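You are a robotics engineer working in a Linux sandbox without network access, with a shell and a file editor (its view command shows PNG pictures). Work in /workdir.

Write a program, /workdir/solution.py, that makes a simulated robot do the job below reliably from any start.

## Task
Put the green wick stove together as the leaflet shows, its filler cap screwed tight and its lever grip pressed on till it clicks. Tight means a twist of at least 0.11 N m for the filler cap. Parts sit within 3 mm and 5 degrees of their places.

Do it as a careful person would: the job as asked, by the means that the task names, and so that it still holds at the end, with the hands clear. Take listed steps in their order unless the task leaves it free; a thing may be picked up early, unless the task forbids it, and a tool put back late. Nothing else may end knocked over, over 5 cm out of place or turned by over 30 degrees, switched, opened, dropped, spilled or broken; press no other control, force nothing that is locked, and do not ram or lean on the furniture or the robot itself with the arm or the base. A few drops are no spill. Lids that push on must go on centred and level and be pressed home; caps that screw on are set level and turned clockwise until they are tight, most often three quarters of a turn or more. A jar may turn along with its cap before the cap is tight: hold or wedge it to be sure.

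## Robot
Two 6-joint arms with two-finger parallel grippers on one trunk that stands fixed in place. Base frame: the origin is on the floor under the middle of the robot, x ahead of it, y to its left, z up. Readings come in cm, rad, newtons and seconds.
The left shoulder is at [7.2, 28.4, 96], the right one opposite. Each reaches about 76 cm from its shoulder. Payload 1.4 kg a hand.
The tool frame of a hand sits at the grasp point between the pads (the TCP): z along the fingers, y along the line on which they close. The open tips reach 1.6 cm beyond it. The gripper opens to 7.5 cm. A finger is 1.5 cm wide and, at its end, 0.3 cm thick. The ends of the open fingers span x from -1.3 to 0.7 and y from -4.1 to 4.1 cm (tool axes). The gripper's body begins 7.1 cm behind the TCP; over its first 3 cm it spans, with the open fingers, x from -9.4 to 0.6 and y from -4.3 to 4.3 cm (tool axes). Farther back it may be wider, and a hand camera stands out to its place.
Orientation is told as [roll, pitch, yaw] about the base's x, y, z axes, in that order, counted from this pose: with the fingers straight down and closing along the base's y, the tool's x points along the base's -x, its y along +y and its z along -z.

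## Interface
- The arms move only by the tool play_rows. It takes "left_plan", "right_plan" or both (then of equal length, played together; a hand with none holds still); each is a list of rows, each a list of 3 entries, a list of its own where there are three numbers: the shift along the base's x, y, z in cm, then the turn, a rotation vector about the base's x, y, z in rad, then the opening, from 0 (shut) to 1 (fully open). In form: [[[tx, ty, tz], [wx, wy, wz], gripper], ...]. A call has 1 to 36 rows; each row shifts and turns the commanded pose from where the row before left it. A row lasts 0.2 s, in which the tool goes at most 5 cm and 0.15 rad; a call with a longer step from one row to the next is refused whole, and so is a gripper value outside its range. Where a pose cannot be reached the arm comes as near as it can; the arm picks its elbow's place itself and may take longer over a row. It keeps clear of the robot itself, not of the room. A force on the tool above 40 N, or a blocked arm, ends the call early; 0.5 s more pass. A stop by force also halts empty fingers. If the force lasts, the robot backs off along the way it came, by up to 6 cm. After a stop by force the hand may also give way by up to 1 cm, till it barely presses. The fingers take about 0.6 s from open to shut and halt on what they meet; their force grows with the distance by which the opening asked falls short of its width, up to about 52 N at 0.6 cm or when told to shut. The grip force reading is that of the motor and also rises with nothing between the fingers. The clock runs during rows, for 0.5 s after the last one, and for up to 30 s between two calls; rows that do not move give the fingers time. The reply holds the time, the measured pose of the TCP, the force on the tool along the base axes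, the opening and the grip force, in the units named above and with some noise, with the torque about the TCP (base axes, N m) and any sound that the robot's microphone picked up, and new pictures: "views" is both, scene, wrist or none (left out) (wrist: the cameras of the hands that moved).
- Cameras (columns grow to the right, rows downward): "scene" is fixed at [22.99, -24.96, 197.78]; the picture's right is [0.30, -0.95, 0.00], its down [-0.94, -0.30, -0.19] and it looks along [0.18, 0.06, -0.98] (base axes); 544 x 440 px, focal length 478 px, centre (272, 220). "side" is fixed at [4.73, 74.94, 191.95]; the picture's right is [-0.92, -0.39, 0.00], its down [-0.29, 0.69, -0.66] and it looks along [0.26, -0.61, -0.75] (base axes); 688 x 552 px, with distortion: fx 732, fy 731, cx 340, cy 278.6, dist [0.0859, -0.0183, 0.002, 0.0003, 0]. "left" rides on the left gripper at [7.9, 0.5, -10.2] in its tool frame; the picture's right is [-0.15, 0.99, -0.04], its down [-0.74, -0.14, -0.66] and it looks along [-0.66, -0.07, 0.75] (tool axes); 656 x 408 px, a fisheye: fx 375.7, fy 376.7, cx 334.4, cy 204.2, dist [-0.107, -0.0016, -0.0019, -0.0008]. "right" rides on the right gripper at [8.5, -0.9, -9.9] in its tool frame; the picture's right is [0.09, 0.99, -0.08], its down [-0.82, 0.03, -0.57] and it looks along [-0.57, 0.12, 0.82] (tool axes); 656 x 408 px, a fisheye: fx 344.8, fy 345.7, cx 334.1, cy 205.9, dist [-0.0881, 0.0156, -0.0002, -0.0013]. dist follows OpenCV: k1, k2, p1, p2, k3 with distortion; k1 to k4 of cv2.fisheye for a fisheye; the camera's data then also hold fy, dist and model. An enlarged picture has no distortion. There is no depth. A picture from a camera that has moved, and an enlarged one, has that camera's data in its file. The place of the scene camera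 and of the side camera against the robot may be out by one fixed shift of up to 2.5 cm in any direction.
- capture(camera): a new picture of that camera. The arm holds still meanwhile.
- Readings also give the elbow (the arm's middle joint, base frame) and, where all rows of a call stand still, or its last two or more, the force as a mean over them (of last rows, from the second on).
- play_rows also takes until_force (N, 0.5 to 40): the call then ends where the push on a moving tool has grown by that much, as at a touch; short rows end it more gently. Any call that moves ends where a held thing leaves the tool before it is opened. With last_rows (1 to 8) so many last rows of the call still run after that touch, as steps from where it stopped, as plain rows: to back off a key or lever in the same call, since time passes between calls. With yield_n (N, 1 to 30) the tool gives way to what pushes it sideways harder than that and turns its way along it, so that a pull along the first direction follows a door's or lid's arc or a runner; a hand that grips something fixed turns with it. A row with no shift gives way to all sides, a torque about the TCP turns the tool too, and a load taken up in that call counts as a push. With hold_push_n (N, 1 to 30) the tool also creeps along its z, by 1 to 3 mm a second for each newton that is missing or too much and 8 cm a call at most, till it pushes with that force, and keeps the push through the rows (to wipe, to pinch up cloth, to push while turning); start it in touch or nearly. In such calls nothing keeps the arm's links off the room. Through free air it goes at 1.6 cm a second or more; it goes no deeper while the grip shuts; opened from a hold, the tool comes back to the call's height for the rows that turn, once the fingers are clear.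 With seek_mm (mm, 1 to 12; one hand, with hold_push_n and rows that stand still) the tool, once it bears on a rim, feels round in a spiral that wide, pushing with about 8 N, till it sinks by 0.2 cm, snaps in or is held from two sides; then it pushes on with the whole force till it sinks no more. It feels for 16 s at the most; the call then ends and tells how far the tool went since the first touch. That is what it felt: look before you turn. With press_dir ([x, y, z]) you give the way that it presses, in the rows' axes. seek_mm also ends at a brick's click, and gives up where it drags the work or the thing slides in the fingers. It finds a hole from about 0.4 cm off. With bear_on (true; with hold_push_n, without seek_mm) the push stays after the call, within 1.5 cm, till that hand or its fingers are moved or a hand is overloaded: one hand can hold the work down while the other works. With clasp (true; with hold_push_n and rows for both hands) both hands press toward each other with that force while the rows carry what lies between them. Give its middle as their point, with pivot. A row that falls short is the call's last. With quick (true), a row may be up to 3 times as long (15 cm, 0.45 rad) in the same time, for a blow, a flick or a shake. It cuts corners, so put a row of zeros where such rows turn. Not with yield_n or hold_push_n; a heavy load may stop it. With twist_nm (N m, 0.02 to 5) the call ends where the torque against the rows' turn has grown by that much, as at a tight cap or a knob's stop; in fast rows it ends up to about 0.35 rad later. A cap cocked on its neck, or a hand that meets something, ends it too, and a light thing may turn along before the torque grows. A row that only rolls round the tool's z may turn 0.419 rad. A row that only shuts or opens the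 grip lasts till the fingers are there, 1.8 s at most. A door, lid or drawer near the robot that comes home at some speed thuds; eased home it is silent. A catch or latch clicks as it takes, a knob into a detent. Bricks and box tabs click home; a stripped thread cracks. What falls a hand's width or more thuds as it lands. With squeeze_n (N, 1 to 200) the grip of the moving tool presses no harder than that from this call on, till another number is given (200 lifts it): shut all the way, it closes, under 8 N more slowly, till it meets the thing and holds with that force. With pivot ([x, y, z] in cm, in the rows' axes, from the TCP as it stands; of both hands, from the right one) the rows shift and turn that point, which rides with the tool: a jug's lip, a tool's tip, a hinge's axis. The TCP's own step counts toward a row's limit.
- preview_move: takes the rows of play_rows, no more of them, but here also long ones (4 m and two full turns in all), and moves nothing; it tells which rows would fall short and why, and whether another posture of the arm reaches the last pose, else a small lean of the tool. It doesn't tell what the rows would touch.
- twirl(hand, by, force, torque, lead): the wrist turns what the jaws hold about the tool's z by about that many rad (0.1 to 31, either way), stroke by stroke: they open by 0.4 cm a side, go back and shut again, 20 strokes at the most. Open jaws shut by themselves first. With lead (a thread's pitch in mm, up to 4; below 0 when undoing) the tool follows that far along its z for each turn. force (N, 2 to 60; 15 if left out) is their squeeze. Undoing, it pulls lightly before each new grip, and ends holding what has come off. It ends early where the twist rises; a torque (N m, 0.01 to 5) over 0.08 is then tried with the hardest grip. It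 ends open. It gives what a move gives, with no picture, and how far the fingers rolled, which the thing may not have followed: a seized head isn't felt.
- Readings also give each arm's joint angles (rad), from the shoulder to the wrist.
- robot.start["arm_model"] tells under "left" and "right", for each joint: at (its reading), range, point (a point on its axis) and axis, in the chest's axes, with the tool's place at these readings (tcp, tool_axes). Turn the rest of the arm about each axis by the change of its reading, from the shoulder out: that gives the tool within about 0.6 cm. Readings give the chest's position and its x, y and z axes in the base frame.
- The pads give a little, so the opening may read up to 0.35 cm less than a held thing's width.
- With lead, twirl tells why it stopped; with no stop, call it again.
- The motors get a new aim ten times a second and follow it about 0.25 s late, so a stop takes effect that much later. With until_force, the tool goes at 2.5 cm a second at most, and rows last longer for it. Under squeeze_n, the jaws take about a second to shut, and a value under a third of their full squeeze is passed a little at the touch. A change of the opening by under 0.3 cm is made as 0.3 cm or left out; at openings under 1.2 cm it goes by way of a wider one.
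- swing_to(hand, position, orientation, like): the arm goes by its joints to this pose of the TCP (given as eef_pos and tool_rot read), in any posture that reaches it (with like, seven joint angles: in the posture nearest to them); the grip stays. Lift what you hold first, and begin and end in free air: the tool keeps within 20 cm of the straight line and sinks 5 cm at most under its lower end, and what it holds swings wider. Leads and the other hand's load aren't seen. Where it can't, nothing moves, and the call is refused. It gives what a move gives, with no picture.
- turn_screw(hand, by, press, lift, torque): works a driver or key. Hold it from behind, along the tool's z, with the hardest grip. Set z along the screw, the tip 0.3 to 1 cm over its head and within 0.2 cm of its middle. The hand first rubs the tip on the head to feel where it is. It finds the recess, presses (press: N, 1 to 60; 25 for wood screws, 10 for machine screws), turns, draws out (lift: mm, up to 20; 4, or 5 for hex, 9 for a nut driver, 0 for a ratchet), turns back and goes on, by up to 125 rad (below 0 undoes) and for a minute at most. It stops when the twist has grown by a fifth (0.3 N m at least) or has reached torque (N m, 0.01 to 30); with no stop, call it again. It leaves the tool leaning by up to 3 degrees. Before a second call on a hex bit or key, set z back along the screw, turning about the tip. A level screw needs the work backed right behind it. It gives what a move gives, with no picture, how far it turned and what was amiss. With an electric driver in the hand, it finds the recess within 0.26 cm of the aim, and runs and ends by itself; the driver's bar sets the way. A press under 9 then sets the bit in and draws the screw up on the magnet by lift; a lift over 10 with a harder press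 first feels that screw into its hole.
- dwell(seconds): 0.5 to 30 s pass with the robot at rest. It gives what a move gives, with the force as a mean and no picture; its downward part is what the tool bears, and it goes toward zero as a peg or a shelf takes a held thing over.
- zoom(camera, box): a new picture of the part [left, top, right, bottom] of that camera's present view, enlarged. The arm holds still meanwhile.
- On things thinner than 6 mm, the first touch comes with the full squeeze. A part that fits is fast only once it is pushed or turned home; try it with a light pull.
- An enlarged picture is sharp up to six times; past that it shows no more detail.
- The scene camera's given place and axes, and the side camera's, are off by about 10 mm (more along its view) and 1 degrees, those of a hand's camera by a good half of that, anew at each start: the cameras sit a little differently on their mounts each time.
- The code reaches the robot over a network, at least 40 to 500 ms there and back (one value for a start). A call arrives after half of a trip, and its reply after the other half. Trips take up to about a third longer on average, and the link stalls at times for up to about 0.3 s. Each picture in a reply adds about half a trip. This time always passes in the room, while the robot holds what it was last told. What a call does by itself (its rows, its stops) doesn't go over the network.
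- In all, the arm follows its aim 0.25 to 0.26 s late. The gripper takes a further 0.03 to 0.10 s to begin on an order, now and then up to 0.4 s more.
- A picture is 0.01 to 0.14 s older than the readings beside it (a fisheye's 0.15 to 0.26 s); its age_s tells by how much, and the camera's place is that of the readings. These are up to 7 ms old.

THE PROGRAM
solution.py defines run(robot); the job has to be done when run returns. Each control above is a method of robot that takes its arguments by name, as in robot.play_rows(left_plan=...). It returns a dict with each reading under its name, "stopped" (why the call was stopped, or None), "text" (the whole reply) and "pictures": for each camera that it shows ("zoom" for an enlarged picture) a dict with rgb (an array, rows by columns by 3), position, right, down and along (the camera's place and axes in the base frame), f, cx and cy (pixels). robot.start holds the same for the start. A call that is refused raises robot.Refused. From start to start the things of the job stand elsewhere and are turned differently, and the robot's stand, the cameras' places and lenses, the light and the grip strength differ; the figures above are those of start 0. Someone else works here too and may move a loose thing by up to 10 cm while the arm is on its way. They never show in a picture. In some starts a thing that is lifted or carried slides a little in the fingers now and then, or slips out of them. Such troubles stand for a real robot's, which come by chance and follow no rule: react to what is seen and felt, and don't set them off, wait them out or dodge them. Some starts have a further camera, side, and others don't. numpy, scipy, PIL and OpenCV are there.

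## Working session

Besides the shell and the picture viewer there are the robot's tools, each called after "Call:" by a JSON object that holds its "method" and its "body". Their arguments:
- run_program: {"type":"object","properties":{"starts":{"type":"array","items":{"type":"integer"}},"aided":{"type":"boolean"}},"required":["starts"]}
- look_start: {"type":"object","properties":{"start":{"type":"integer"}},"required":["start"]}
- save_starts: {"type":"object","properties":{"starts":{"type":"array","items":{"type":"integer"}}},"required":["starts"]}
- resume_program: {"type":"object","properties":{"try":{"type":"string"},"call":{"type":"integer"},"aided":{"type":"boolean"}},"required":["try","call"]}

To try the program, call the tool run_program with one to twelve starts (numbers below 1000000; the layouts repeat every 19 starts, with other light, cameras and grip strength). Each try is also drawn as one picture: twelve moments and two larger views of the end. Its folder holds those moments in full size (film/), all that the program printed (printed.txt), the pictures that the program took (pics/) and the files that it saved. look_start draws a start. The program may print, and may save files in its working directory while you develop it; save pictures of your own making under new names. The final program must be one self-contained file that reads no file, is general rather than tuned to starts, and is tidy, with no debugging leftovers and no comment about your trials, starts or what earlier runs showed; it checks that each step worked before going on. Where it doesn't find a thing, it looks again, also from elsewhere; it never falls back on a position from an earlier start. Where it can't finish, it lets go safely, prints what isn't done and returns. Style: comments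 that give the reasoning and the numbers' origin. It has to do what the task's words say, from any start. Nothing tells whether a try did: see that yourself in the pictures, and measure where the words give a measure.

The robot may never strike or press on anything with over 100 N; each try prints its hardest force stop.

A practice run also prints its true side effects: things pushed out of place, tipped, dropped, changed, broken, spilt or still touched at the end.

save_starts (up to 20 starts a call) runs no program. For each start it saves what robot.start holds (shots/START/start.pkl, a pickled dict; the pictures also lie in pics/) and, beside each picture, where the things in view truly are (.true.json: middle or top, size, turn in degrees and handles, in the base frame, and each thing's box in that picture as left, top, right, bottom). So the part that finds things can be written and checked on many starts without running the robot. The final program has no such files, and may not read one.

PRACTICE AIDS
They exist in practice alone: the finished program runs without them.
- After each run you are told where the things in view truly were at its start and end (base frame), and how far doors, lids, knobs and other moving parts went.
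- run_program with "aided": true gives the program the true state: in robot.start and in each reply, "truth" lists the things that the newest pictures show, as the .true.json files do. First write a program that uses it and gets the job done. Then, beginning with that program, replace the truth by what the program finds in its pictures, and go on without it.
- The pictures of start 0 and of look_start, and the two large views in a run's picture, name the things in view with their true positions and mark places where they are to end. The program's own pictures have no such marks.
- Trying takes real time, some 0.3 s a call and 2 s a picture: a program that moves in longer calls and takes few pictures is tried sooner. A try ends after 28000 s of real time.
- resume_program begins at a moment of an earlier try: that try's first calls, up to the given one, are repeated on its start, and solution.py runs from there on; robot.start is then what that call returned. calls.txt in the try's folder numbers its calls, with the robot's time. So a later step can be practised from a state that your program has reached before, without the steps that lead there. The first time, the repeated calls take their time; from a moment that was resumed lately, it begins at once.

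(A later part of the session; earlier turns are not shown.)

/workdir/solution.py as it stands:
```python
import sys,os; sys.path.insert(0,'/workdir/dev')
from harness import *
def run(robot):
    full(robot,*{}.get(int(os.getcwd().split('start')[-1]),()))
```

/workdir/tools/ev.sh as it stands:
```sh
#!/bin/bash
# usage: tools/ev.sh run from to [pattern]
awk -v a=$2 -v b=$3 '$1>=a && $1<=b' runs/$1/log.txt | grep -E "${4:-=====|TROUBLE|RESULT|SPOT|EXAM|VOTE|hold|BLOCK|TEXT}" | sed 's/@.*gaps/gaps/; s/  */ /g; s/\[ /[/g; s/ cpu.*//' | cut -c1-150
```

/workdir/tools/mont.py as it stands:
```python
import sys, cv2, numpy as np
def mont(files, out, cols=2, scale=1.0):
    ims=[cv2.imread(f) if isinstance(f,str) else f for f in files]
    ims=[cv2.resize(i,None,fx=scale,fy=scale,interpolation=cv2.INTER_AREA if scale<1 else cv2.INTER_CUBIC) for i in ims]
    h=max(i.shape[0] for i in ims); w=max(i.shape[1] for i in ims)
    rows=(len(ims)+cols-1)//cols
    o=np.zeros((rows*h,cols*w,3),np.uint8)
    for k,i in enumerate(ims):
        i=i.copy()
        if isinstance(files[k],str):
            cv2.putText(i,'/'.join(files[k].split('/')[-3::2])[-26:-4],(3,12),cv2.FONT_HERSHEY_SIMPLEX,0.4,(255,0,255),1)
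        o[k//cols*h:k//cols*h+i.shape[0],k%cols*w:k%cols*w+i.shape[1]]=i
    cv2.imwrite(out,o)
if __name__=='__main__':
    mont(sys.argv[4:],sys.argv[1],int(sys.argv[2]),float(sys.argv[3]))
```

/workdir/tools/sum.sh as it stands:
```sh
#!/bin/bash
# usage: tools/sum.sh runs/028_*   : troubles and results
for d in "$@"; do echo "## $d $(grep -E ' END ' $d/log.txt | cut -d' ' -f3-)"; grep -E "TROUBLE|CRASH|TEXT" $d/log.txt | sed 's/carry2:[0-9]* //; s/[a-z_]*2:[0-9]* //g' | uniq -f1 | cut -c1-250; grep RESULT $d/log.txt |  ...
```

Call:
{"method": "run_program", "body": {"starts": [123,126,125,120]}}

```text
start 123: the program ran to its end; ended at 5643 s after 2568 calls; force stops 0; side effects: none; picture: runs/048_start123/film.png
truly, at the start (base frame, cm): stove tank middle [59.7, -7.6, 78.0], turned -97.0 degrees; stove wick middle [47.2, -50.5, 79.0], turned -51.0 degrees; stove wick middle [49.1, -46.7, 79.0], turned -79.0 degrees; stove wick middle [36.6, 19.5, 79.0], turned 43.0 degrees; stove wick middle [37.1, 9.4, 79.0], turned 26.0 degrees; stove wick middle [40.4, 19.7, 79.0], turned -15.0 degrees; stove wick middle [40.5, 16.3, 79.0], turned -139.0 degrees; stove wick middle [40.7, 13.0, 79.0], turned -166.0 degrees; stove wick middle [40.9, 9.6, 79.0], turned -7.0 degrees; narrow burner sleeve middle [55.6, 38.3, 77.0], turned -146.0 degrees; wide burner sleeve middle [44.5, -32.3, 77.5], turned 159.0 degrees; heat shield middle [70.5, -27.6, 77.9], turned -2.0 degrees; flame spreader middle [55.3, -33.9, 74.6], turned -85.0 degrees; stove post middle [50.9, -42.9, 80.6], turned 97.0 degrees; stove post middle [37.0, 12.8, 80.6], turned 128.0 degrees; stove post middle [36.8, 16.2, 80.6], turned 173.0 degrees
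truly, at the end (base frame, cm): stove tank middle [55.8, -7.3, 78.0], turned -98.0 degrees; stove wick middle [59.1, -7.8, 79.5], turned -57.0 degrees; stove wick middle [58.7, -10.6, 79.5], turned -56.0 degrees; stove wick middle [52.5, -7.0, 79.5], turned 97.0 degrees; stove wick middle [57.4, -5.7, 79.5], turned -51.0 degrees; stove wick middle [53.9, -11.8, 79.5], turned -86.0 degrees; stove wick middle [52.1, -9.7, 79.5], turned -73.0 degrees; stove wick middle [54.7, -5.3, 79.5], turned 142.0 degrees; stove wick middle [56.5, -12.2, 79.5], turned -3.0 degrees; narrow burner sleeve middle [55.6, -8.9, 85.9], turned 114.0 degrees; wide burner sleeve middle [55.8, -8.8, 86.4], turned 145.0 degrees; heat shield middle [55.7, -8.8, 86.8], turned 86.0 degrees; flame spreader middle [55.6, -8.9, 90.2], turned -106.0 degrees; stove post middle [50.2, -15.8, 85.2], turned 74.0 degrees; stove post middle [52.3, -0.6, 85.2], turned 152.0 degrees; stove post middle [64.4, -10.0, 85.2], turned -137.0 degrees
grip: something is in the right hand's way
grip: something is in the right hand's way
grip: something is in the right hand's way
grip: something is in the right hand's way
grip: the wide sleeve isn't where it was
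The grip has clicked at 12 N.
The cap is tight at 0.68 N m.
ring: the ring isn't where it was
ring: something is in the right hand's way
ring: the ring isn't where it was
ring: something is in the right hand's way
ring: something is in the right hand's way
ring: the ring isn't where it was
ring: the jaws missed the ring
ring: something is in the right hand's way
Stopped: the ring can't be put in. Not done: ring, stand.

start 126: the program ran to its end; ended at 5226 s after 1993 calls; force stops 0; side effects: none; picture: runs/048_start126/film.png
truly, at the start (base frame, cm): stove tank middle [47.4, -14.5, 79.1], turned -107.0 degrees; stove wick middle [23.5, -56.0, 80.1], turned 180.0 degrees; stove wick middle [27.2, -56.0, 80.1], turned -73.0 degrees; stove wick middle [27.2, -52.7, 80.1], turned 117.0 degrees; stove wick middle [27.2, -49.3, 80.1], turned 35.0 degrees; stove wick middle [24.2, 3.5, 80.1], turned 169.0 degrees; stove wick middle [23.5, -52.7, 80.1], turned -169.0 degrees; stove wick middle [24.3, -0.7, 80.1], turned -122.0 degrees; stove wick middle [24.3, -4.8, 80.1], turned 12.0 degrees; narrow burner sleeve middle [44.8, 31.8, 78.1], turned -50.0 degrees; wide burner sleeve middle [51.8, -41.6, 78.6], turned -129.0 degrees; heat shield middle [30.9, -39.1, 79.0], turned 172.0 degrees; flame spreader middle [33.5, -53.1, 75.8], turned -31.0 degrees; stove post middle [23.5, -49.4, 81.7], turned -165.0 degrees; stove post middle [23.5, -59.4, 81.7], turned 57.0 degrees; stove post middle [27.3, -59.3, 81.7], turned 171.0 degrees
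truly, at the end (base frame, cm): stove tank middle [47.3, -14.5, 79.1], turned -106.0 degrees; stove wick middle [44.7, -18.6, 80.6], turned -130.0 degrees; stove wick middle [49.6, -18.1, 80.6], turned 53.0 degrees; stove wick middle [50.4, -15.5, 80.6], turned 147.0 degrees; stove wick middle [44.1, -13.7, 80.6], turned 110.0 degrees; stove wick middle [49.1, -13.1, 80.6], turned 70.0 degrees; stove wick middle [43.4, -16.3, 80.6], turned 161.0 degrees; stove wick middle [47.2, -19.4, 80.6], turned 86.0 degrees; stove wick middle [46.5, -12.4, 80.6], turned -123.0 degrees; narrow burner sleeve middle [46.9, -16.0, 86.9], turned -132.0 degrees; wide burner sleeve middle [47.0, -15.9, 87.4], turned 176.0 degrees; heat shield middle [46.9, -15.9, 87.8], turned -47.0 degrees; flame spreader middle [46.9, -15.8, 91.2], turned -45.0 degrees; stove post middle [55.3, -18.4, 86.2], turned -104.0 degrees; stove post middle [44.8, -7.4, 86.2], turned 77.0 degrees; stove post middle [40.5, -22.0, 86.2], turned -177.0 degrees
grip: the grip isn't where it was
The grip has clicked at 15 N.
The cap is tight at 0.44 N m.
ring: the tank isn't where it was
The stove is put together, with no part off by over 44% of the limits.

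start 125: the program ran to its end; ended at 4915 s after 1543 calls; force stops 0; side effects: none; picture: runs/048_start125/film.png
truly, at the start (base frame, cm): stove tank middle [51.7, -9.8, 78.3], turned -83.0 degrees; stove wick middle [32.7, 8.5, 79.3], turned -64.0 degrees; stove wick middle [33.5, -42.7, 79.3], turned -156.0 degrees; stove wick middle [33.8, -46.9, 79.3], turned -70.0 degrees; stove wick middle [35.5, -1.2, 79.3], turned -49.0 degrees; stove wick middle [33.7, 5.3, 79.3], turned -55.0 degrees; stove wick middle [34.1, -51.1, 79.3], turned 116.0 degrees; stove wick middle [39.1, -0.2, 79.3], turned -128.0 degrees; stove wick middle [37.3, 6.3, 79.3], turned 44.0 degrees; narrow burner sleeve middle [45.7, 35.1, 77.3], turned 153.0 degrees; wide burner sleeve middle [45.2, -28.5, 77.8], turned -91.0 degrees; heat shield middle [70.7, -33.7, 78.2], turned 33.0 degrees; flame spreader middle [44.2, -39.8, 74.9], turned -54.0 degrees; stove post middle [36.3, 9.5, 80.9], turned -129.0 degrees; stove post middle [34.6, 2.0, 80.9], turned -37.0 degrees; stove post middle [38.2, 3.0, 80.9], turned 26.0 degrees
truly, at the end (base frame, cm): stove tank middle [51.6, -9.8, 78.3], turned -83.0 degrees; stove wick middle [54.9, -9.5, 79.8], turned -75.0 degrees; stove wick middle [55.3, -12.3, 79.8], turned -106.0 degrees; stove wick middle [53.6, -14.4, 79.8], turned -19.0 degrees; stove wick middle [50.9, -14.7, 79.8], turned -141.0 degrees; stove wick middle [48.7, -13.0, 79.8], turned -56.0 degrees; stove wick middle [52.8, -7.8, 79.8], turned -152.0 degrees; stove wick middle [50.1, -8.2, 79.8], turned 152.0 degrees; stove wick middle [48.3, -10.3, 79.8], turned -40.0 degrees; narrow burner sleeve middle [51.8, -11.2, 86.2], turned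 110.0 degrees; wide burner sleeve middle [51.9, -11.2, 86.7], turned 19.0 degrees; heat shield middle [51.9, -11.2, 87.2], turned 38.0 degrees; flame spreader middle [51.8, -11.3, 90.6], turned 7.0 degrees; stove post middle [48.4, -19.5, 85.5], turned -174.0 degrees; stove post middle [60.7, -10.1, 85.5], turned -11.0 degrees; stove post middle [46.4, -4.2, 85.5], turned 9.0 degrees
The grip has clicked at 18 N.
The cap is tight at 0.53 N m.
The stove is put together, with no part off by over 45% of the limits.

start 120: the program ran to its end; ended at 1752 s after 1680 calls; force stops 0; side effects: none; picture: runs/048_start120/film.png
truly, at the start (base frame, cm): stove tank middle [60.9, -7.7, 78.1], turned -80.0 degrees; stove wick middle [40.6, 21.7, 79.1], turned 171.0 degrees; stove wick middle [40.9, 18.2, 79.1], turned -69.0 degrees; stove wick middle [41.3, 14.7, 79.1], turned 148.0 degrees; stove wick middle [41.7, 11.2, 79.1], turned -87.0 degrees; stove wick middle [44.5, 22.1, 79.1], turned 86.0 degrees; stove wick middle [44.8, 18.6, 79.1], turned 156.0 degrees; stove wick middle [45.2, 15.1, 79.1], turned -41.0 degrees; stove wick middle [45.6, 11.6, 79.1], turned -97.0 degrees; narrow burner sleeve middle [67.0, 40.0, 77.1], turned -72.0 degrees; wide burner sleeve middle [68.0, -37.2, 77.6], turned -106.0 degrees; heat shield middle [50.0, -36.2, 78.0], turned -38.0 degrees; flame spreader middle [41.5, 37.6, 74.6], turned 109.0 degrees; stove post middle [47.2, -45.7, 80.9], turned 150.0 degrees; stove post middle [46.2, -50.1, 80.9], turned -135.0 degrees; stove post middle [45.3, -54.4, 80.9], turned -76.0 degrees
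truly, at the end (base frame, cm): stove tank middle [60.9, -7.7, 78.1], turned -80.0 degrees; stove wick middle [58.1, -11.3, 79.7], turned 104.0 degrees; stove wick middle [64.3, -7.1, 79.7], turned -75.0 degrees; stove wick middle [63.3, -12.4, 79.7], turned 143.0 degrees; stove wick middle [64.8, -10.0, 79.7], turned -27.0 degrees; stove wick middle [57.5, -8.4, 79.7], turned 44.0 degrees; stove wick middle [62.0, -5.6, 79.7], turned 113.0 degrees; stove wick middle [59.2, -6.1, 79.7], turned -70.0 degrees; stove wick middle [60.5, -12.8, 79.7], turned -102.0 degrees; narrow burner sleeve middle [61.2, -9.2, 86.4], turned -74.0 degrees; wide burner sleeve middle [61.4, -9.2, 86.9], turned -118.0 degrees; heat shield middle [61.3, -9.2, 87.4], turned 7.0 degrees; flame spreader middle [61.2, -9.3, 91.0], turned -150.0 degrees; stove post middle [70.4, -7.5, 85.7], turned -103.0 degrees; stove post middle [55.2, -2.1, 85.7], turned -34.0 degrees; stove post middle [58.1, -18.0, 85.7], turned -26.0 degrees
The grip has clicked at 18 N.
The cap is tight at 0.70 N m.
spreader: stopped in row 3 (left hand): the held thing left the tool; the commanded pose is now the measured one
spreader: stopped in row 2 (right hand): the held thing left the tool; the commanded pose is now the measured one
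The stove is put together, with no part off by over 45% of the limits.
```

```bash
cd /workdir && cp old/built/sol_047.py solution.py; tools/sum.sh runs/048_start123 | cut -c1-130; grep -E "scale|zeros" runs/048_start123/log.txt | cut -c1-200; tools/ev.sh 048_start123 0 3000 "===== (grip|shield|ring|wide)|EXAM"
```

```text
## runs/048_start123 sim 5642.8 real 6973 cpu 914
176 TROUBLE something is in the right hand's way @ carry:25 run:374 settle:183 gaps [7.5, 0.31]
191 TROUBLE something is in the right hand's way @ set_aside:43 carry:25 run:363 fit:344 lower:334 align:306 settle:183 gaps [7.5,
207 TROUBLE something is in the right hand's way @ set_aside:43 carry:25 run:363 fit:344 lower:334 align:306 settle:183 gaps [7.5,
359 TROUBLE the wide sleeve isn't where it was @ carry:24 pick:147 come_down:125 lose:102 gaps [7.5, 1.3]
494 TEXT play_rows None right hand out of reach, approached as far as the arm can: row 17 (row 17: the arm would meet the other ar
775 TEXT play_rows None heard: snap
2161 TROUBLE the ring isn't where it was @ carry:24 pick:147 come_down:125 lose:102 gaps [2.4, 6.1]
2201 TROUBLE something is in the right hand's way @ carry:24 pick:156 reach:36 settle:183 gaps [2.4, 6.1]
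2218 TROUBLE the ring isn't where it was @ carry:24 pick:147 come_down:125 lose:102 gaps [2.4, 6.1]
2305 TROUBLE something is in the right hand's way @ carry:24 pick:156 reach:36 settle:183 gaps [2.4, 6.1]
2356 TROUBLE the ring isn't where it was @ carry:24 pick:147 come_down:125 lose:102 gaps [2.4, 6.1]
2476 TROUBLE the jaws missed the ring @ carry:24 pick:157 take_hold:48 gaps [2.4, 0.0]
2558 TROUBLE something is in the right hand's way @ carry:24 pick:156 reach:36 settle:183 gaps [2.4, 6.07]
gr0.08 ca0.08 wi0.25 wi0.06 wi0.13 wi0.15 wi0.09 wi0.22 wi0.15 wi0.19 na0.39 sp0.51 wi0.42 sh0.41 po0.52 po0.10 po0.17 
81 scale 0.9300 level 73.46
81 left zeros [1.09 0.14 0.4  1.78 2.05 3.44] sd [0.74 0.22 0.45 0.44 0.09 0.5 ] cam [-0.06  0.15  0.39] sd [0.1  0.13 0.2 ]
81 right zeros [ 0.27 -0.16  0.21 -5.75  0.37 -1.7 ] sd [0.74 0.24 0.33 0.28 0.09 0.51] cam [-0.71 -0.34  0.63] sd [0.12 0.14 0.16]
114 ===== shield right q 0.08 pinch 0 tilt 68 [71.2 -26.58 73.29] [74.33 -11.26 73.29] stop
181 ===== shield right q 0.91 pinch 2 tilt -180 [68.21 -27.24 74.87] [72.5 -27. 73.45] stop
196 ===== shield right q 0.90 pinch 2 tilt -180 [73.18 -26.76 75.64] [72.5 -27. 73.47] stop
212 ===== shield right q 0.88 pinch 2 tilt -180 [73. -26.62 75.22] [72.5 -27. 73.43] stop
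251 EXAMINE shield 0.72 [71.15 -24.52 73.6 ] z [0. 0. 1.]
270 EXAMINE grip 0.14 [71.14 -19.49 75.47] z [-0.41 -0.88 -0.25]
346 ===== shield right q 0.11 pinch 0 tilt 60 [71.15 -24.52 73.6 ] [73.5 -18.96 73.45] stop
382 EXAMINE wide sleeve 0.71 [47.97 -25.29 73.45] z [0. -0. 1.]
382 ===== shield right q 0.10 pinch 0 tilt 60 [71.15 -24.52 73.58] [73.95 -20.63 73.43] stop
493 EXAMINE shield -0.46 [67.22 -38.65 78.29] z [-0.25 0.97 -0.01]
507 EXAMINE shield 0.79 [73.07 -31.18 73.54] z [0. 0. 1.]
558 EXAMINE grip -0.40 [67.5 -24.89 73.93] z [-1. -0.05 -0.08]
589 EXAMINE grip 0.68 [65.25 -23.92 74.37] z [0.56 -0.82 0.1 ]
642 ===== grip right q 0.27 pinch 1 tilt -180 [65.25 -23.92 74.26] [39.88 0.85 74.21] stop
693 ===== grip left q 0.65 pinch 0 tilt 90 [39.98 0.85 74.15] [41.65 2.62 74.2 ] stop
736 ===== grip left q 0.81 pinch 0 tilt 60 [41.53 2.51 74.18] [57.66 5.32 79.84] SEAT
1633 ===== wide sleeve left q 0.81 pinch 1 tilt 60 [47.97 -25.29 73.35] [56.07 -7.77 82.11] SEAT
1701 ===== shield right q 0.64 pinch 1 tilt 52 [73.1 -31.19 73.32] [56.07 -7.77 82.14] SEAT
2152 ===== ring right q 0.89 pinch 0 tilt 45 [67.8 -49.83 73.4 ] [56.08 -7.75 90.58] SEAT
2184 EXAMINE ring 0.54 [67.88 -49.84 73.29] z [0. 0. 1.]
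2184 ===== ring right q 0.82 pinch 0 tilt 45 [67.88 -49.84 73.29] [56.08 -7.75 90.59] SEAT
2208 ===== ring right q 0.77 pinch 0 tilt 45 [67.88 -49.85 73.28] [56.08 -7.75 90.59] SEAT
2273 EXAMINE ring 0.37 [68.17 -49.66 73.38] z [0. -0. 1.]
2284 EXAMINE ring 0.48 [68.17 -49.66 73.38] z [0. 0. 1.]
2284 ===== ring right q 0.68 pinch 0 tilt 45 [68.17 -49.66 73.38] [56.08 -7.75 90.59] SEAT
2314 ===== ring right q 0.87 pinch 0 tilt 45 [67.55 -49.77 73.37] [56.09 -7.78 90.59] SEAT
2344 ===== ring right q 0.66 pinch 0 tilt 45 [67.59 -49.76 73.33] [56.08 -7.77 90.59] SEAT
2428 EXAMINE ring 0.05 [67.21 -49.61 73.37] z [0. 0. 1.]
2438 EXAMINE ring 0.38 [67.2 -49.61 73.37] z [0. 0. 1.]
2455 ===== ring right q 0.92 pinch 0 tilt 45 [67.2 -49.61 73.37] [56.09 -7.77 90.59] SEAT
2540 EXAMINE ring 0.58 [66.96 -49.92 73.37] z [0. -0. 1.]
2540 ===== ring right q 0.81 pinch 0 tilt 45 [66.96 -49.92 73.37] [56.09 -7.77 90.59] SEAT
```

```bash
cd /workdir && awk '$1>=2152 && $1<=2220' runs/048_start123/log.txt | sed 's/  */ /g; s/\[ /[/g' | cut -c1-130 | head -70; sed -n 60,246p src/h_world.py
```

```text
2152 ===== ring right q 0.89 pinch 0 tilt 45 [67.8 -49.83 73.4 ] [56.08 -7.75 90.58] SEAT cpu 613
2161 see#2738 right ring None sup 0.60 n398 sh0.61 step [-0.43 -0.74 0.38] [-0.3 -0.48 0.4 ] sw -0.009 
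2161 see#2739 left ring True sup 0.67 n406 sh0.57 step [-0.17 -0.01 -0.13] [0.1 0.08 0.02] sw 0.002 
2161 see#2740 scene ring True sup 0.55 n174 sh0.26 step [0.03 -0. 0. ] [-0. 0. -0.] sw -0.001 
2161 see#2741 side ring True sup 0.69 n445 sh0.65 step [0.07 0.19 -0.03] [0.01 0.03 0.1 ] sw -0.005 LOOSE
2161 see#2742 left ring True sup 0.67 n406 sh0.57 step [-0.17 -0.01 -0.13] [0.1 0.08 0.02] sw 0.002 
2161 see#2743 scene ring True sup 0.55 n174 sh0.26 step [0.03 -0. 0. ] [-0. 0. -0.] sw -0.001 
2161 see#2744 side ring True sup 0.69 n445 sh0.65 step [0.07 0.19 -0.03] [0.01 0.03 0.1 ] sw -0.005 LOOSE
2161 see#2745 right ring False sup 0.42 n389 sh0.60 step [-0.07 -0.41 0.19] [-0.36 -0.08 -0.28] sw -0.010 
2161 see#2746 scene ring False sup 0.54 n176 sh0.27 step [0.03 -0. 0. ] [-0. 0. -0.68] sw -0.006 
2161 see#2747 side ring True sup 0.69 n445 sh0.65 step [0.07 0.27 -0. ] [0.03 0.04 0.41] sw 0.006 LOOSE
2161 see#2748 right ring None sup 0.59 n394 sh0.61 step [-0.47 -0.92 0.39] [-0.52 -0.37 -0.57] sw -0.008 
2161 see#2749 left ring True sup 0.68 n406 sh0.57 step [-0.26 -0.21 -0.11] [0.09 0.07 -0.35] sw 0.003 
2161 see#2750 side ring True sup 0.69 n445 sh0.65 step [0.07 0.27 -0. ] [0.03 0.04 0.41] sw 0.006 LOOSE
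2161 see#2751 right ring None sup 0.59 n394 sh0.61 step [-0.47 -0.92 0.39] [-0.52 -0.37 -0.57] sw -0.008 
2161 see#2752 left ring True sup 0.68 n406 sh0.57 step [-0.26 -0.21 -0.11] [0.09 0.07 -0.35] sw 0.003 
2161 see#2753 scene ring False sup 0.39 n174 sh0.26 step [-0.03 -0.07 -0. ] [-0.01 0. -0. ] sw 0.003 
2161 see#2754 right ring False sup 0.47 n401 sh0.62 step [-0.06 -0.49 0.21] [-0.52 -0.1 -0.38] sw 0.001 
2161 see#2755 left ring True sup 0.67 n406 sh0.57 step [-0.16 -0.02 -0.14] [0.07 0.09 -0.06] sw 0.001 
2161 see#2756 scene ring False sup 0.52 n174 sh0.26 step [0.01 0. 0.01] [-0. -0. 0.] sw -0.001 
2161 see#2757 side ring True sup 0.66 n446 sh0.65 step [0.03 0.03 -0.07] [0.03 0.01 0.01] sw -0.022 
2161 VOTE ring False [0.01 0.01 -0.01] [0.02 -0. 0.01] [0.3, 0.68, 0.52, 0.69]
2161 TROUBLE the ring isn't where it was @ carry2:77 carry:24 pick:147 come_down:125 lose:102 gaps [2.4, 6.1]
2161 CHECKPOINT t2161 sim 4782.4 real 5989
2167 CHECKPOINT 2167 sim 4804.4 real 6005
2178 SPOT scene ring 0.79 [67.82 -49.83 73.39] up 1.0
2184 see#2758 right ring True sup 0.69 n471 sh0.66 step [0.16 -0.18 -0.01] [-0.3 0.1 -0. ] sw 0.000 
2184 see#2759 left ring True sup 0.73 n438 sh0.60 step [-0.28 0.01 -0.11] [0.04 0.15 0.06] sw 0.015 
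2184 see#2760 scene ring True sup 0.80 n397 sh0.60 step [-0.13 0.03 -0.06] [-0.07 -0.05 -0.1 ] sw 0.008 
2184 see#2761 side ring True sup 0.71 n445 sh0.65 step [0.04 0.02 -0.09] [-0.02 -0.05 0.01] sw -0.003 LOOSE
2184 see#2762 left ring True sup 0.73 n437 sh0.60 step [-0.11 -0.03 -0.1 ] [0.01 0.16 0.14] sw 0.016 
2184 see#2763 scene ring True sup 0.80 n396 sh0.60 step [0.01 0.06 0.05] [-0.02 0.05 -0.17] sw 0.009 
2184 see#2764 side ring True sup 0.71 n445 sh0.65 step [0.06 0.03 -0.09] [-0.03 0. 0.05] sw -0.000 LOOSE
2184 see#2765 right ring True sup 0.69 n471 sh0.66 step [0.1 -0.21 0.08] [-0.26 0.07 -0.09] sw 0.001 
2184 see#2766 scene ring True sup 0.80 n396 sh0.60 step [-0.03 0.01 0.07] [-0. 0.09 0.01] sw 0.010 
2184 see#2767 side ring True sup 0.70 n445 sh0.65 step [0.05 0.1 -0.05] [-0.01 0.02 0.11] sw 0.001 
2184 see#2768 right ring True sup 0.69 n471 sh0.66 step [0.11 -0.2 0.03] [-0.29 0.1 -0.05] sw 0.000 
2184 see#2769 left ring True sup 0.73 n438 sh0.60 step [-0.14 -0.06 -0.07] [0.02 0.1 -0.08] sw 0.016 
2184 see#2770 side ring True sup 0.71 n445 sh0.65 step [0.04 0.17 -0.02] [0. 0.02 0.12] sw 0.002 
2184 see#2771 right ring True sup 0.69 n471 sh0.66 step [0.12 -0.37 -0.01] [-0.29 0.09 -0.14] sw 0.000 
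2184 see#2772 left ring True sup 0.73 n438 sh0.60 step [-0.18 -0.16 -0.08] [0.02 0.11 -0.1 ] sw 0.017 
2184 see#2773 scene ring True sup 0.80 n396 sh0.60 step [-0.04 -0.13 -0.01] [0.04 -0.09 -0.11] sw 0.009 
2184 see#2774 right ring True sup 0.69 n470 sh0.66 step [0.17 -0.17 -0.02] [-0.2 0.07 0.09] sw 0.002 
2184 see#2775 left ring True sup 0.73 n436 sh0.60 step [-0.24 -0.03 -0.13] [0.03 0.14 -0.1 ] sw 0.015 
2184 see#2776 scene ring True sup 0.79 n396 sh0.60 step [-0.15 0.05 -0.01] [0.02 0.05 -0.05] sw 0.006 
2184 see#2777 side ring True sup 0.70 n445 sh0.65 step [0.03 0.04 -0.06] [0.01 -0.01 0.01] sw -0.020 
2184 VOTE ring True [0.06 -0.01 -0.1 ] [-0.06 0.13 0.05] [0.7, 0.74, 0.8, 0.7]
2184 see#2778 right ring False sup 0.47 n389 sh0.55 step [0.99 -0.07 -0.52] [-0.21 2.96 -3.6 ] sw 0.017 
2184 see#2779 left ring False sup 0.41 n325 sh0.48 step [0.02 0.09 -0.59] [3.01 3.1 -4.42] sw 0.015 
2184 see#2780 scene ring False sup 0.55 n304 sh0.46 step [-0.34 -0.17 -1.36] [3.8 -17.82 -0.11] sw -0.001 
2184 see#2781 side ring False sup 0.47 n345 sh0.51 step [0.05 -0.23 0.03] [1.37 0.03 -0.02] sw 0.013 
2184 see#2782 left ring False sup 0.41 n325 sh0.48 step [0.02 0.09 -0.59] [3.01 3.1 -4.42] sw 0.015 
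2184 see#2783 scene ring False sup 0.55 n304 sh0.46 step [-0.34 -0.17 -1.36] [3.8 -17.82 -0.11] sw -0.001 
2184 see#2784 side ring False sup 0.47 n345 sh0.51 step [0.05 -0.23 0.03] [1.37 0.03 -0.02] sw 0.013 
2184 see#2785 right ring False sup 0.47 n389 sh0.55 step [0.99 -0.07 -0.52] [-0.21 2.96 -3.6 ] sw 0.017 
2184 see#2786 scene ring False sup 0.55 n304 sh0.46 step [-0.34 -0.17 -1.36] [3.8 -17.82 -0.11] sw -0.001 
2184 see#2787 side ring False sup 0.47 n345 sh0.51 step [0.05 -0.23 0.03] [1.37 0.03 -0.02] sw 0.013 
2184 see#2788 right ring False sup 0.47 n389 sh0.55 step [0.99 -0.07 -0.52] [-0.21 2.96 -3.6 ] sw 0.017 
2184 see#2789 left ring False sup 0.41 n325 sh0.48 step [0.02 0.09 -0.59] [3.01 3.1 -4.42] sw 0.015 
2184 see#2790 side ring False sup 0.47 n345 sh0.51 step [0.05 -0.23 0.03] [1.37 0.03 -0.02] sw 0.013 
2184 see#2791 right ring False sup 0.47 n389 sh0.55 step [0.99 -0.07 -0.52] [-0.21 2.96 -3.6 ] sw 0.017 
2184 see#2792 left ring False sup 0.41 n325 sh0.48 step [0.02 0.09 -0.59] [3.01 3.1 -4.42] sw 0.015 
2184 see#2793 scene ring False sup 0.55 n304 sh0.46 step [-0.34 -0.17 -1.36] [3.8 -17.82 -0.11] sw -0.001 
2184 see#2794 right ring False sup 0.39 n390 sh0.55 step [0.04 -0. -0.05] [0.03 0.06 0.21] sw 0.002 
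2184 see#2795 left ring False sup 0.35 n325 sh0.44 step [-1.33 0.69 -0.47] [0.28 0.23 -7.49] sw -0.020 
2184 see#2796 scene ring False sup 0.52 n306 sh0.46 step [0.1 -0.06 -0. ] [-0. 0.01 0.12] sw -0.015 
2184 see#2797 side ring False sup 0.42 n333 sh0.49 step [0.16 2.03 -0.01] [0.05 0.01 3.7 ] sw -0.002 
2184 VOTE ring False [0. 0. 0.] [0. 0. 0.] [0.39, 0.29, 0.5, 0.34]
2184 EXAMINE ring 0.54 [67.88 -49.84 73.29] z [0. 0. 1.]
2184 ===== ring right q 0.82 pinch 0 tilt 45 [67.88 -49.84 73.29] [56.08 -7.75 90.59] SEAT cpu 637
    @property
    def scale(self):
        return 0.96 + self.belief.x[self.size]

    @property
    def fixed(self):
        return list(self.cameras)[2:]

    @property
    def level(self):
        return self.table.T[2, 3]

    def call(self, control, **arguments):
        try:
            reply = getattr(self.robot, control)(**arguments)
        except self.robot.Refused as refusal:
            raise Trouble(str(refusal)) from refusal
        self.sounds += [line for line in reply["text"].splitlines() if "heard" in line]
        for arm in self.arms if control != "zoom" else ():
            arm.read(reply)
        return reply

    def other(self, arm):
        return self.arms[arm is self.arms[0]]

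    def named(self, *names):
        return [part for part in self.parts if part.name in names]

    def on(self, frame):
        return [part for part in self.parts if part.frame.parent is frame]

    def owner(self, frame):
        return next((part for part in self.parts if part.frame is frame), None)

    def mislay(self, part):
        part.frame.put(self.table, part.T, NO_SLACK)
        self.parts.remove(part)
        self.missing.append(part)

    def lose(self, part):
        """Note that a part isn't where it was believed to be, and break off the step."""
        self.mislay(part)
        raise Trouble(f"the {part.name} isn't where it was")

    def add(self, name, parent, T, doubt):
        self.parts.append(Part(self, name, parent, T, doubt))
        return self.parts[-1]

    def things(self, *without):
        return [TRUNK] + [part.placed(part.T) for part in self.parts if part not in without]

    def scenery(self, *without):
        """All that can hide something from a camera."""
        things = self.things(*without)
        for arm in self.arms:
            things.append(Balls(*arm.balls(arm.q, hand_balls(0)[:4])))
            things.append(Thing("hand", hand_shape(round(arm.gap, 1)), arm.T))
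            if arm.held and arm.held.radius > 4:  # between the pads it lies in deep shadow
                things.append(Balls(apply(arm.T, [(0, 0, 0.4)]), np.array([1.7])))
        return things

    def zoom(self, name, window):
        picture = self.call("zoom", camera=name, box=[float(edge) for edge in window])
        return View(name, picture["pictures"]["zoom"], self.cameras[name].T)

    def close_up(self, name, points, margin=0.02):
        """An enlarged view of these points with `margin` rad to spare; None if out of sight."""
        lens = self.robot.start["pictures"][name]
        size = np.array(lens["rgb"].shape[1::-1])
        local = apply(inv(self.cameras[name].T), points)
        off_axis = np.minimum(np.arctan2(norm(local[:, :2]), local[:, 2]), 1.3)
        if lens.get("model") == "fisheye":
            off_axis *= 1 + lens["dist"][0] * off_axis ** 2
        else:
            off_axis = np.tan(off_axis)
        pixels = lens["f"] * off_axis[:, None] * unit(local[:, :2]) + [lens["cx"], lens["cy"]]
        low, high = np.maximum(pixels.min(0), 0), np.minimum(pixels.max(0), size)
        if np.any(high < low + 2):
            return None
        # No finer than the sixfold that is sharp, nor than the shapes are true (14 cm a picture).
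        half = max(np.max(high - low) / 2 + margin * lens["f"], size.min() / 12,
                   7 * lens["f"] / np.median(norm(local)))
        middle = (low + high) / 2
        return self.zoom(name, [*np.maximum(middle - half, 0), *np.minimum(middle + half, size)])

    def sensitivity(self, camera, part):
        """How the step of a part as a camera sees it depends on the belief."""
        J = part.frame.twists() - camera.twists()
        H = np.concatenate([J[:3] + np.cross(J[3:].T, part.T[:3, 3]).T, J[3:], 0 * J[:3]])
        H[6, self.size] = part.name != "leaflet"
        return H

    def doubt(self, view, part, slack=NO_SLACK):
        """The covariance of that step, if the part may have moved by `slack` on its parent."""
        H = self.sensitivity(self.cameras[view.name], part)
        own = H[:, part.frame.slot]
        swelling = 0.02 + 0.4 / view.detail(part.middle)
        return (H @ self.belief.P @ H.T + own @ slack @ own.T
                + np.diag(np.square([0.012] * 3 + [0.0007] * 3 + [0.001] + [swelling] * 2)))

    def absorb(self, view, part, fit):
        """The iterated Kalman update from one fit."""
        belief, camera = self.belief, self.cameras[view.name]
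        x, T, scale = belief.x.copy(), part.T, part.scale
        for _ in range(3):
            back = view.T @ inv(camera.T)
            axes = np.eye(STEP)
            axes[:3, :3] = axes[3:6, 3:6] = back[:3, :3]
            H, doubt = axes @ self.sensitivity(camera, part), axes @ self.doubt(view, part) @ axes.T
            base = np.r_[between(T, back @ part.T), part.scale - scale, 0, 0] - H @ (belief.x - x)
            gain = belief.P @ H.T @ np.linalg.inv(fit.information @ doubt + np.eye(STEP))
            belief.x = x + gain @ (fit.pull - fit.information @ base)
        belief.P -= gain @ (fit.information @ H @ belief.P)
        belief.P = (belief.P + belief.P.T) / 2
        view.T = camera.T

    def match(self, view, part, slack):
        """The best fit of a part near where it is believed; None if it can't be seen there."""
        view.T = self.cameras[view.name].T
        thing, others = part.placed(part.T), self.scenery(part)
        outline, doubt = Outline(view, thing, others, most=150), self.doubt(view, part, slack)
        if len(outline) < 15 or outline.share < 0.12:
            return None
        fit = Fit(view, thing, others, doubt, np.zeros(STEP), (6, 4, 3, 2, 2))
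        for step in rough_steps(view, thing, others, doubt) if fit.support < 0.85 else ():
            found = Fit(view, thing, others, doubt, step, (9, 6, 4, 3, 2, 2))
            if found.support > fit.support + 0.04 and found.count > fit.count / 2:
                fit = found
            if fit.support > 0.8:
                break
        fit.support = support(fit, part)
        slides = part.name in RODS and part.frame.parent in self.arms
        return lengthwise(view, thing, others, doubt, fit) if slides else fit

    def sight(self, view, part, slack=NO_SLACK, need=0.55):
        """Learn from a view of a part, which may have moved by `slack`. True if the picture
        bears it out, False if it doesn't, None if the part is hidden from this camera."""
        fit = view and self.match(view, part, slack)
        if fit is None:
            return None
        if fit.support < need:
            return False
        if fit.surprise(self.doubt(view, part, slack)) + 4 < fit.surprise(self.doubt(view, part)):
            if fit.support < 0.65 or (fit.outline.share < 0.25 and fit.count < 150):
                return None  # too poor a glimpse to prove a move
            part.frame.loosen(slack)
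        self.absorb(view, part, fit)
        return True

    def locate(self, views, part, slack):
        """Whether the views bear a part out; None if none shows its place. One view alone may be
        fooled. So if they disagree or show a move, each gets its turn to lead, once the part is
        kept to its place, and the outcome counts that suits them all best."""
        belief, outcomes = self.belief, []
        x, P, guess = belief.x, belief.P, part.frame.guess
        for lead, leeway in [*((lead, slack) for lead in range(len(views))), (0, NO_SLACK)]:
            belief.x, belief.P, part.frame.guess, votes = x.copy(), P.copy(), guess, []
            for view in views[lead:] + views[:lead]:
                verdict = self.sight(view, part, leeway / 9 ** sum(votes))
                votes += [] if verdict is None else [verdict]
            if not outcomes and all(votes) and part.frame.guess is guess:
                return bool(votes) or None
            margins = np.array([self.margin(view, part) for view in views])
            outcomes.append((margins, belief.x, belief.P, part.frame.guess))
        margins, belief.x, belief.P, part.frame.guess = max(outcomes, key=lambda it: it[0].sum())
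        return bool(np.maximum(margins, -0.2).sum() >= 0)  # a clear view outweighs a blind one

    def margin(self, view, part, full=0.12):
        """The share of a part's edges that a view shows just where they are believed to be, less
        the share that may come about by chance. It counts in full if so much of it is in sight."""
        view.T = self.cameras[view.name].T
        fit = Fit(view, part.placed(part.T), self.scenery(part), self.doubt(view, part),
                  np.zeros(STEP), (3, 2))
        if fit.count < 15 or fit.outline.share < 0.12:
            return 0.0
        return (support(fit, part) - 0.6) * min(fit.outline.share / full, 1) ** 2

    def close_ups(self, points, cameras=None):
        """Views of these points, from the nearest camera first."""
        names = sorted(cameras or self.cameras,
                       key=lambda name: norm(self.cameras[name].T[:3, 3] - points.mean(0)))
        return list(filter(None, (self.close_up(name, points) for name in names)))

    def look(self, slacks, points=None, cameras=None):
        """Locate parts, each of which may have moved by its slack."""
        views = self.close_ups(extent(*slacks) if points is None else points, cameras)
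        return [self.locate(views, part, slack) for part, slack in slacks.items()]
```

```bash
cd /workdir && awk '$1>=2185 && $1<=2202' runs/048_start123/log.txt | sed 's/  */ /g; s/\[ /[/g' | cut -c1-120 | tail -14; cd runs/048_start123; python ../../tools/mont.py /tmp/m.png 3 0.7 s2738.jpg s2739.jpg s2758.jpg s2761.jpg s2760.jpg $(awk '$1>=2185 && $1<=2202' log.txt | grep "right ring" | tail -1 | sed 's/.*see#\([0-9]*\).*/s\1.jpg/')
```

```text
2197 see#2811 right ring False sup 0.52 n441 sh0.68 step [0.01 -0.41 0.36] [-0.59 -0.34 -0.38] sw 0.007 
2197 see#2812 left ring True sup 0.84 n190 sh0.27 step [0.02 0.01 0. ] [0.04 -0.01 0.01] sw 0.026 
2197 see#2813 side ring True sup 0.67 n433 sh0.63 step [0. 0.02 0.01] [0.03 -0.05 0.1 ] sw 0.002 
2197 see#2814 right ring True sup 0.73 n443 sh0.68 step [-0.73 -0.38 0.51] [-0.38 -0.5 -0.22] sw 0.024 LOOSE
2197 see#2815 left ring False sup 0.40 n180 sh0.26 step [0.08 0.06 0. ] [0.05 -0.01 0.11] sw 0.013 
2197 see#2816 scene ring False sup 0.47 n240 sh0.36 step [0.19 0.01 0.03] [-0. -0.04 0.03] sw -0.010 
2197 see#2817 right ring True sup 0.73 n444 sh0.68 step [-0.74 -0.37 0.52] [-0.32 -0.54 -0.96] sw 0.017 
2197 see#2818 left ring False sup 0.37 n177 sh0.25 step [0.01 0.03 -0.01] [0.06 0.03 0.03] sw 0.008 
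2197 see#2819 scene ring False sup 0.37 n241 sh0.37 step [0.09 0.06 0.03] [-0. -0.04 0.11] sw 0.003 
2197 see#2820 side ring False sup 0.27 n412 sh0.60 step [0.09 0.07 0.01] [0.02 -0.04 0.1 ] sw -0.023 
2197 VOTE ring True [0. -0.01 -0.01] [0.03 -0.03 -0.11] [0.35, 0.84, 0.78, 0.67]
2198 settle right 0.094 calls 1 F [-0.2 -0.6 1.4] strain [0.01 -0.14 0.05]
2201 TROUBLE something is in the right hand's way @ carry2:77 carry:24 pick:156 reach:36 settle2:49 settle:183 gaps [2.4
2201 CHECKPOINT t2201 sim 4863.0 real 6094
```

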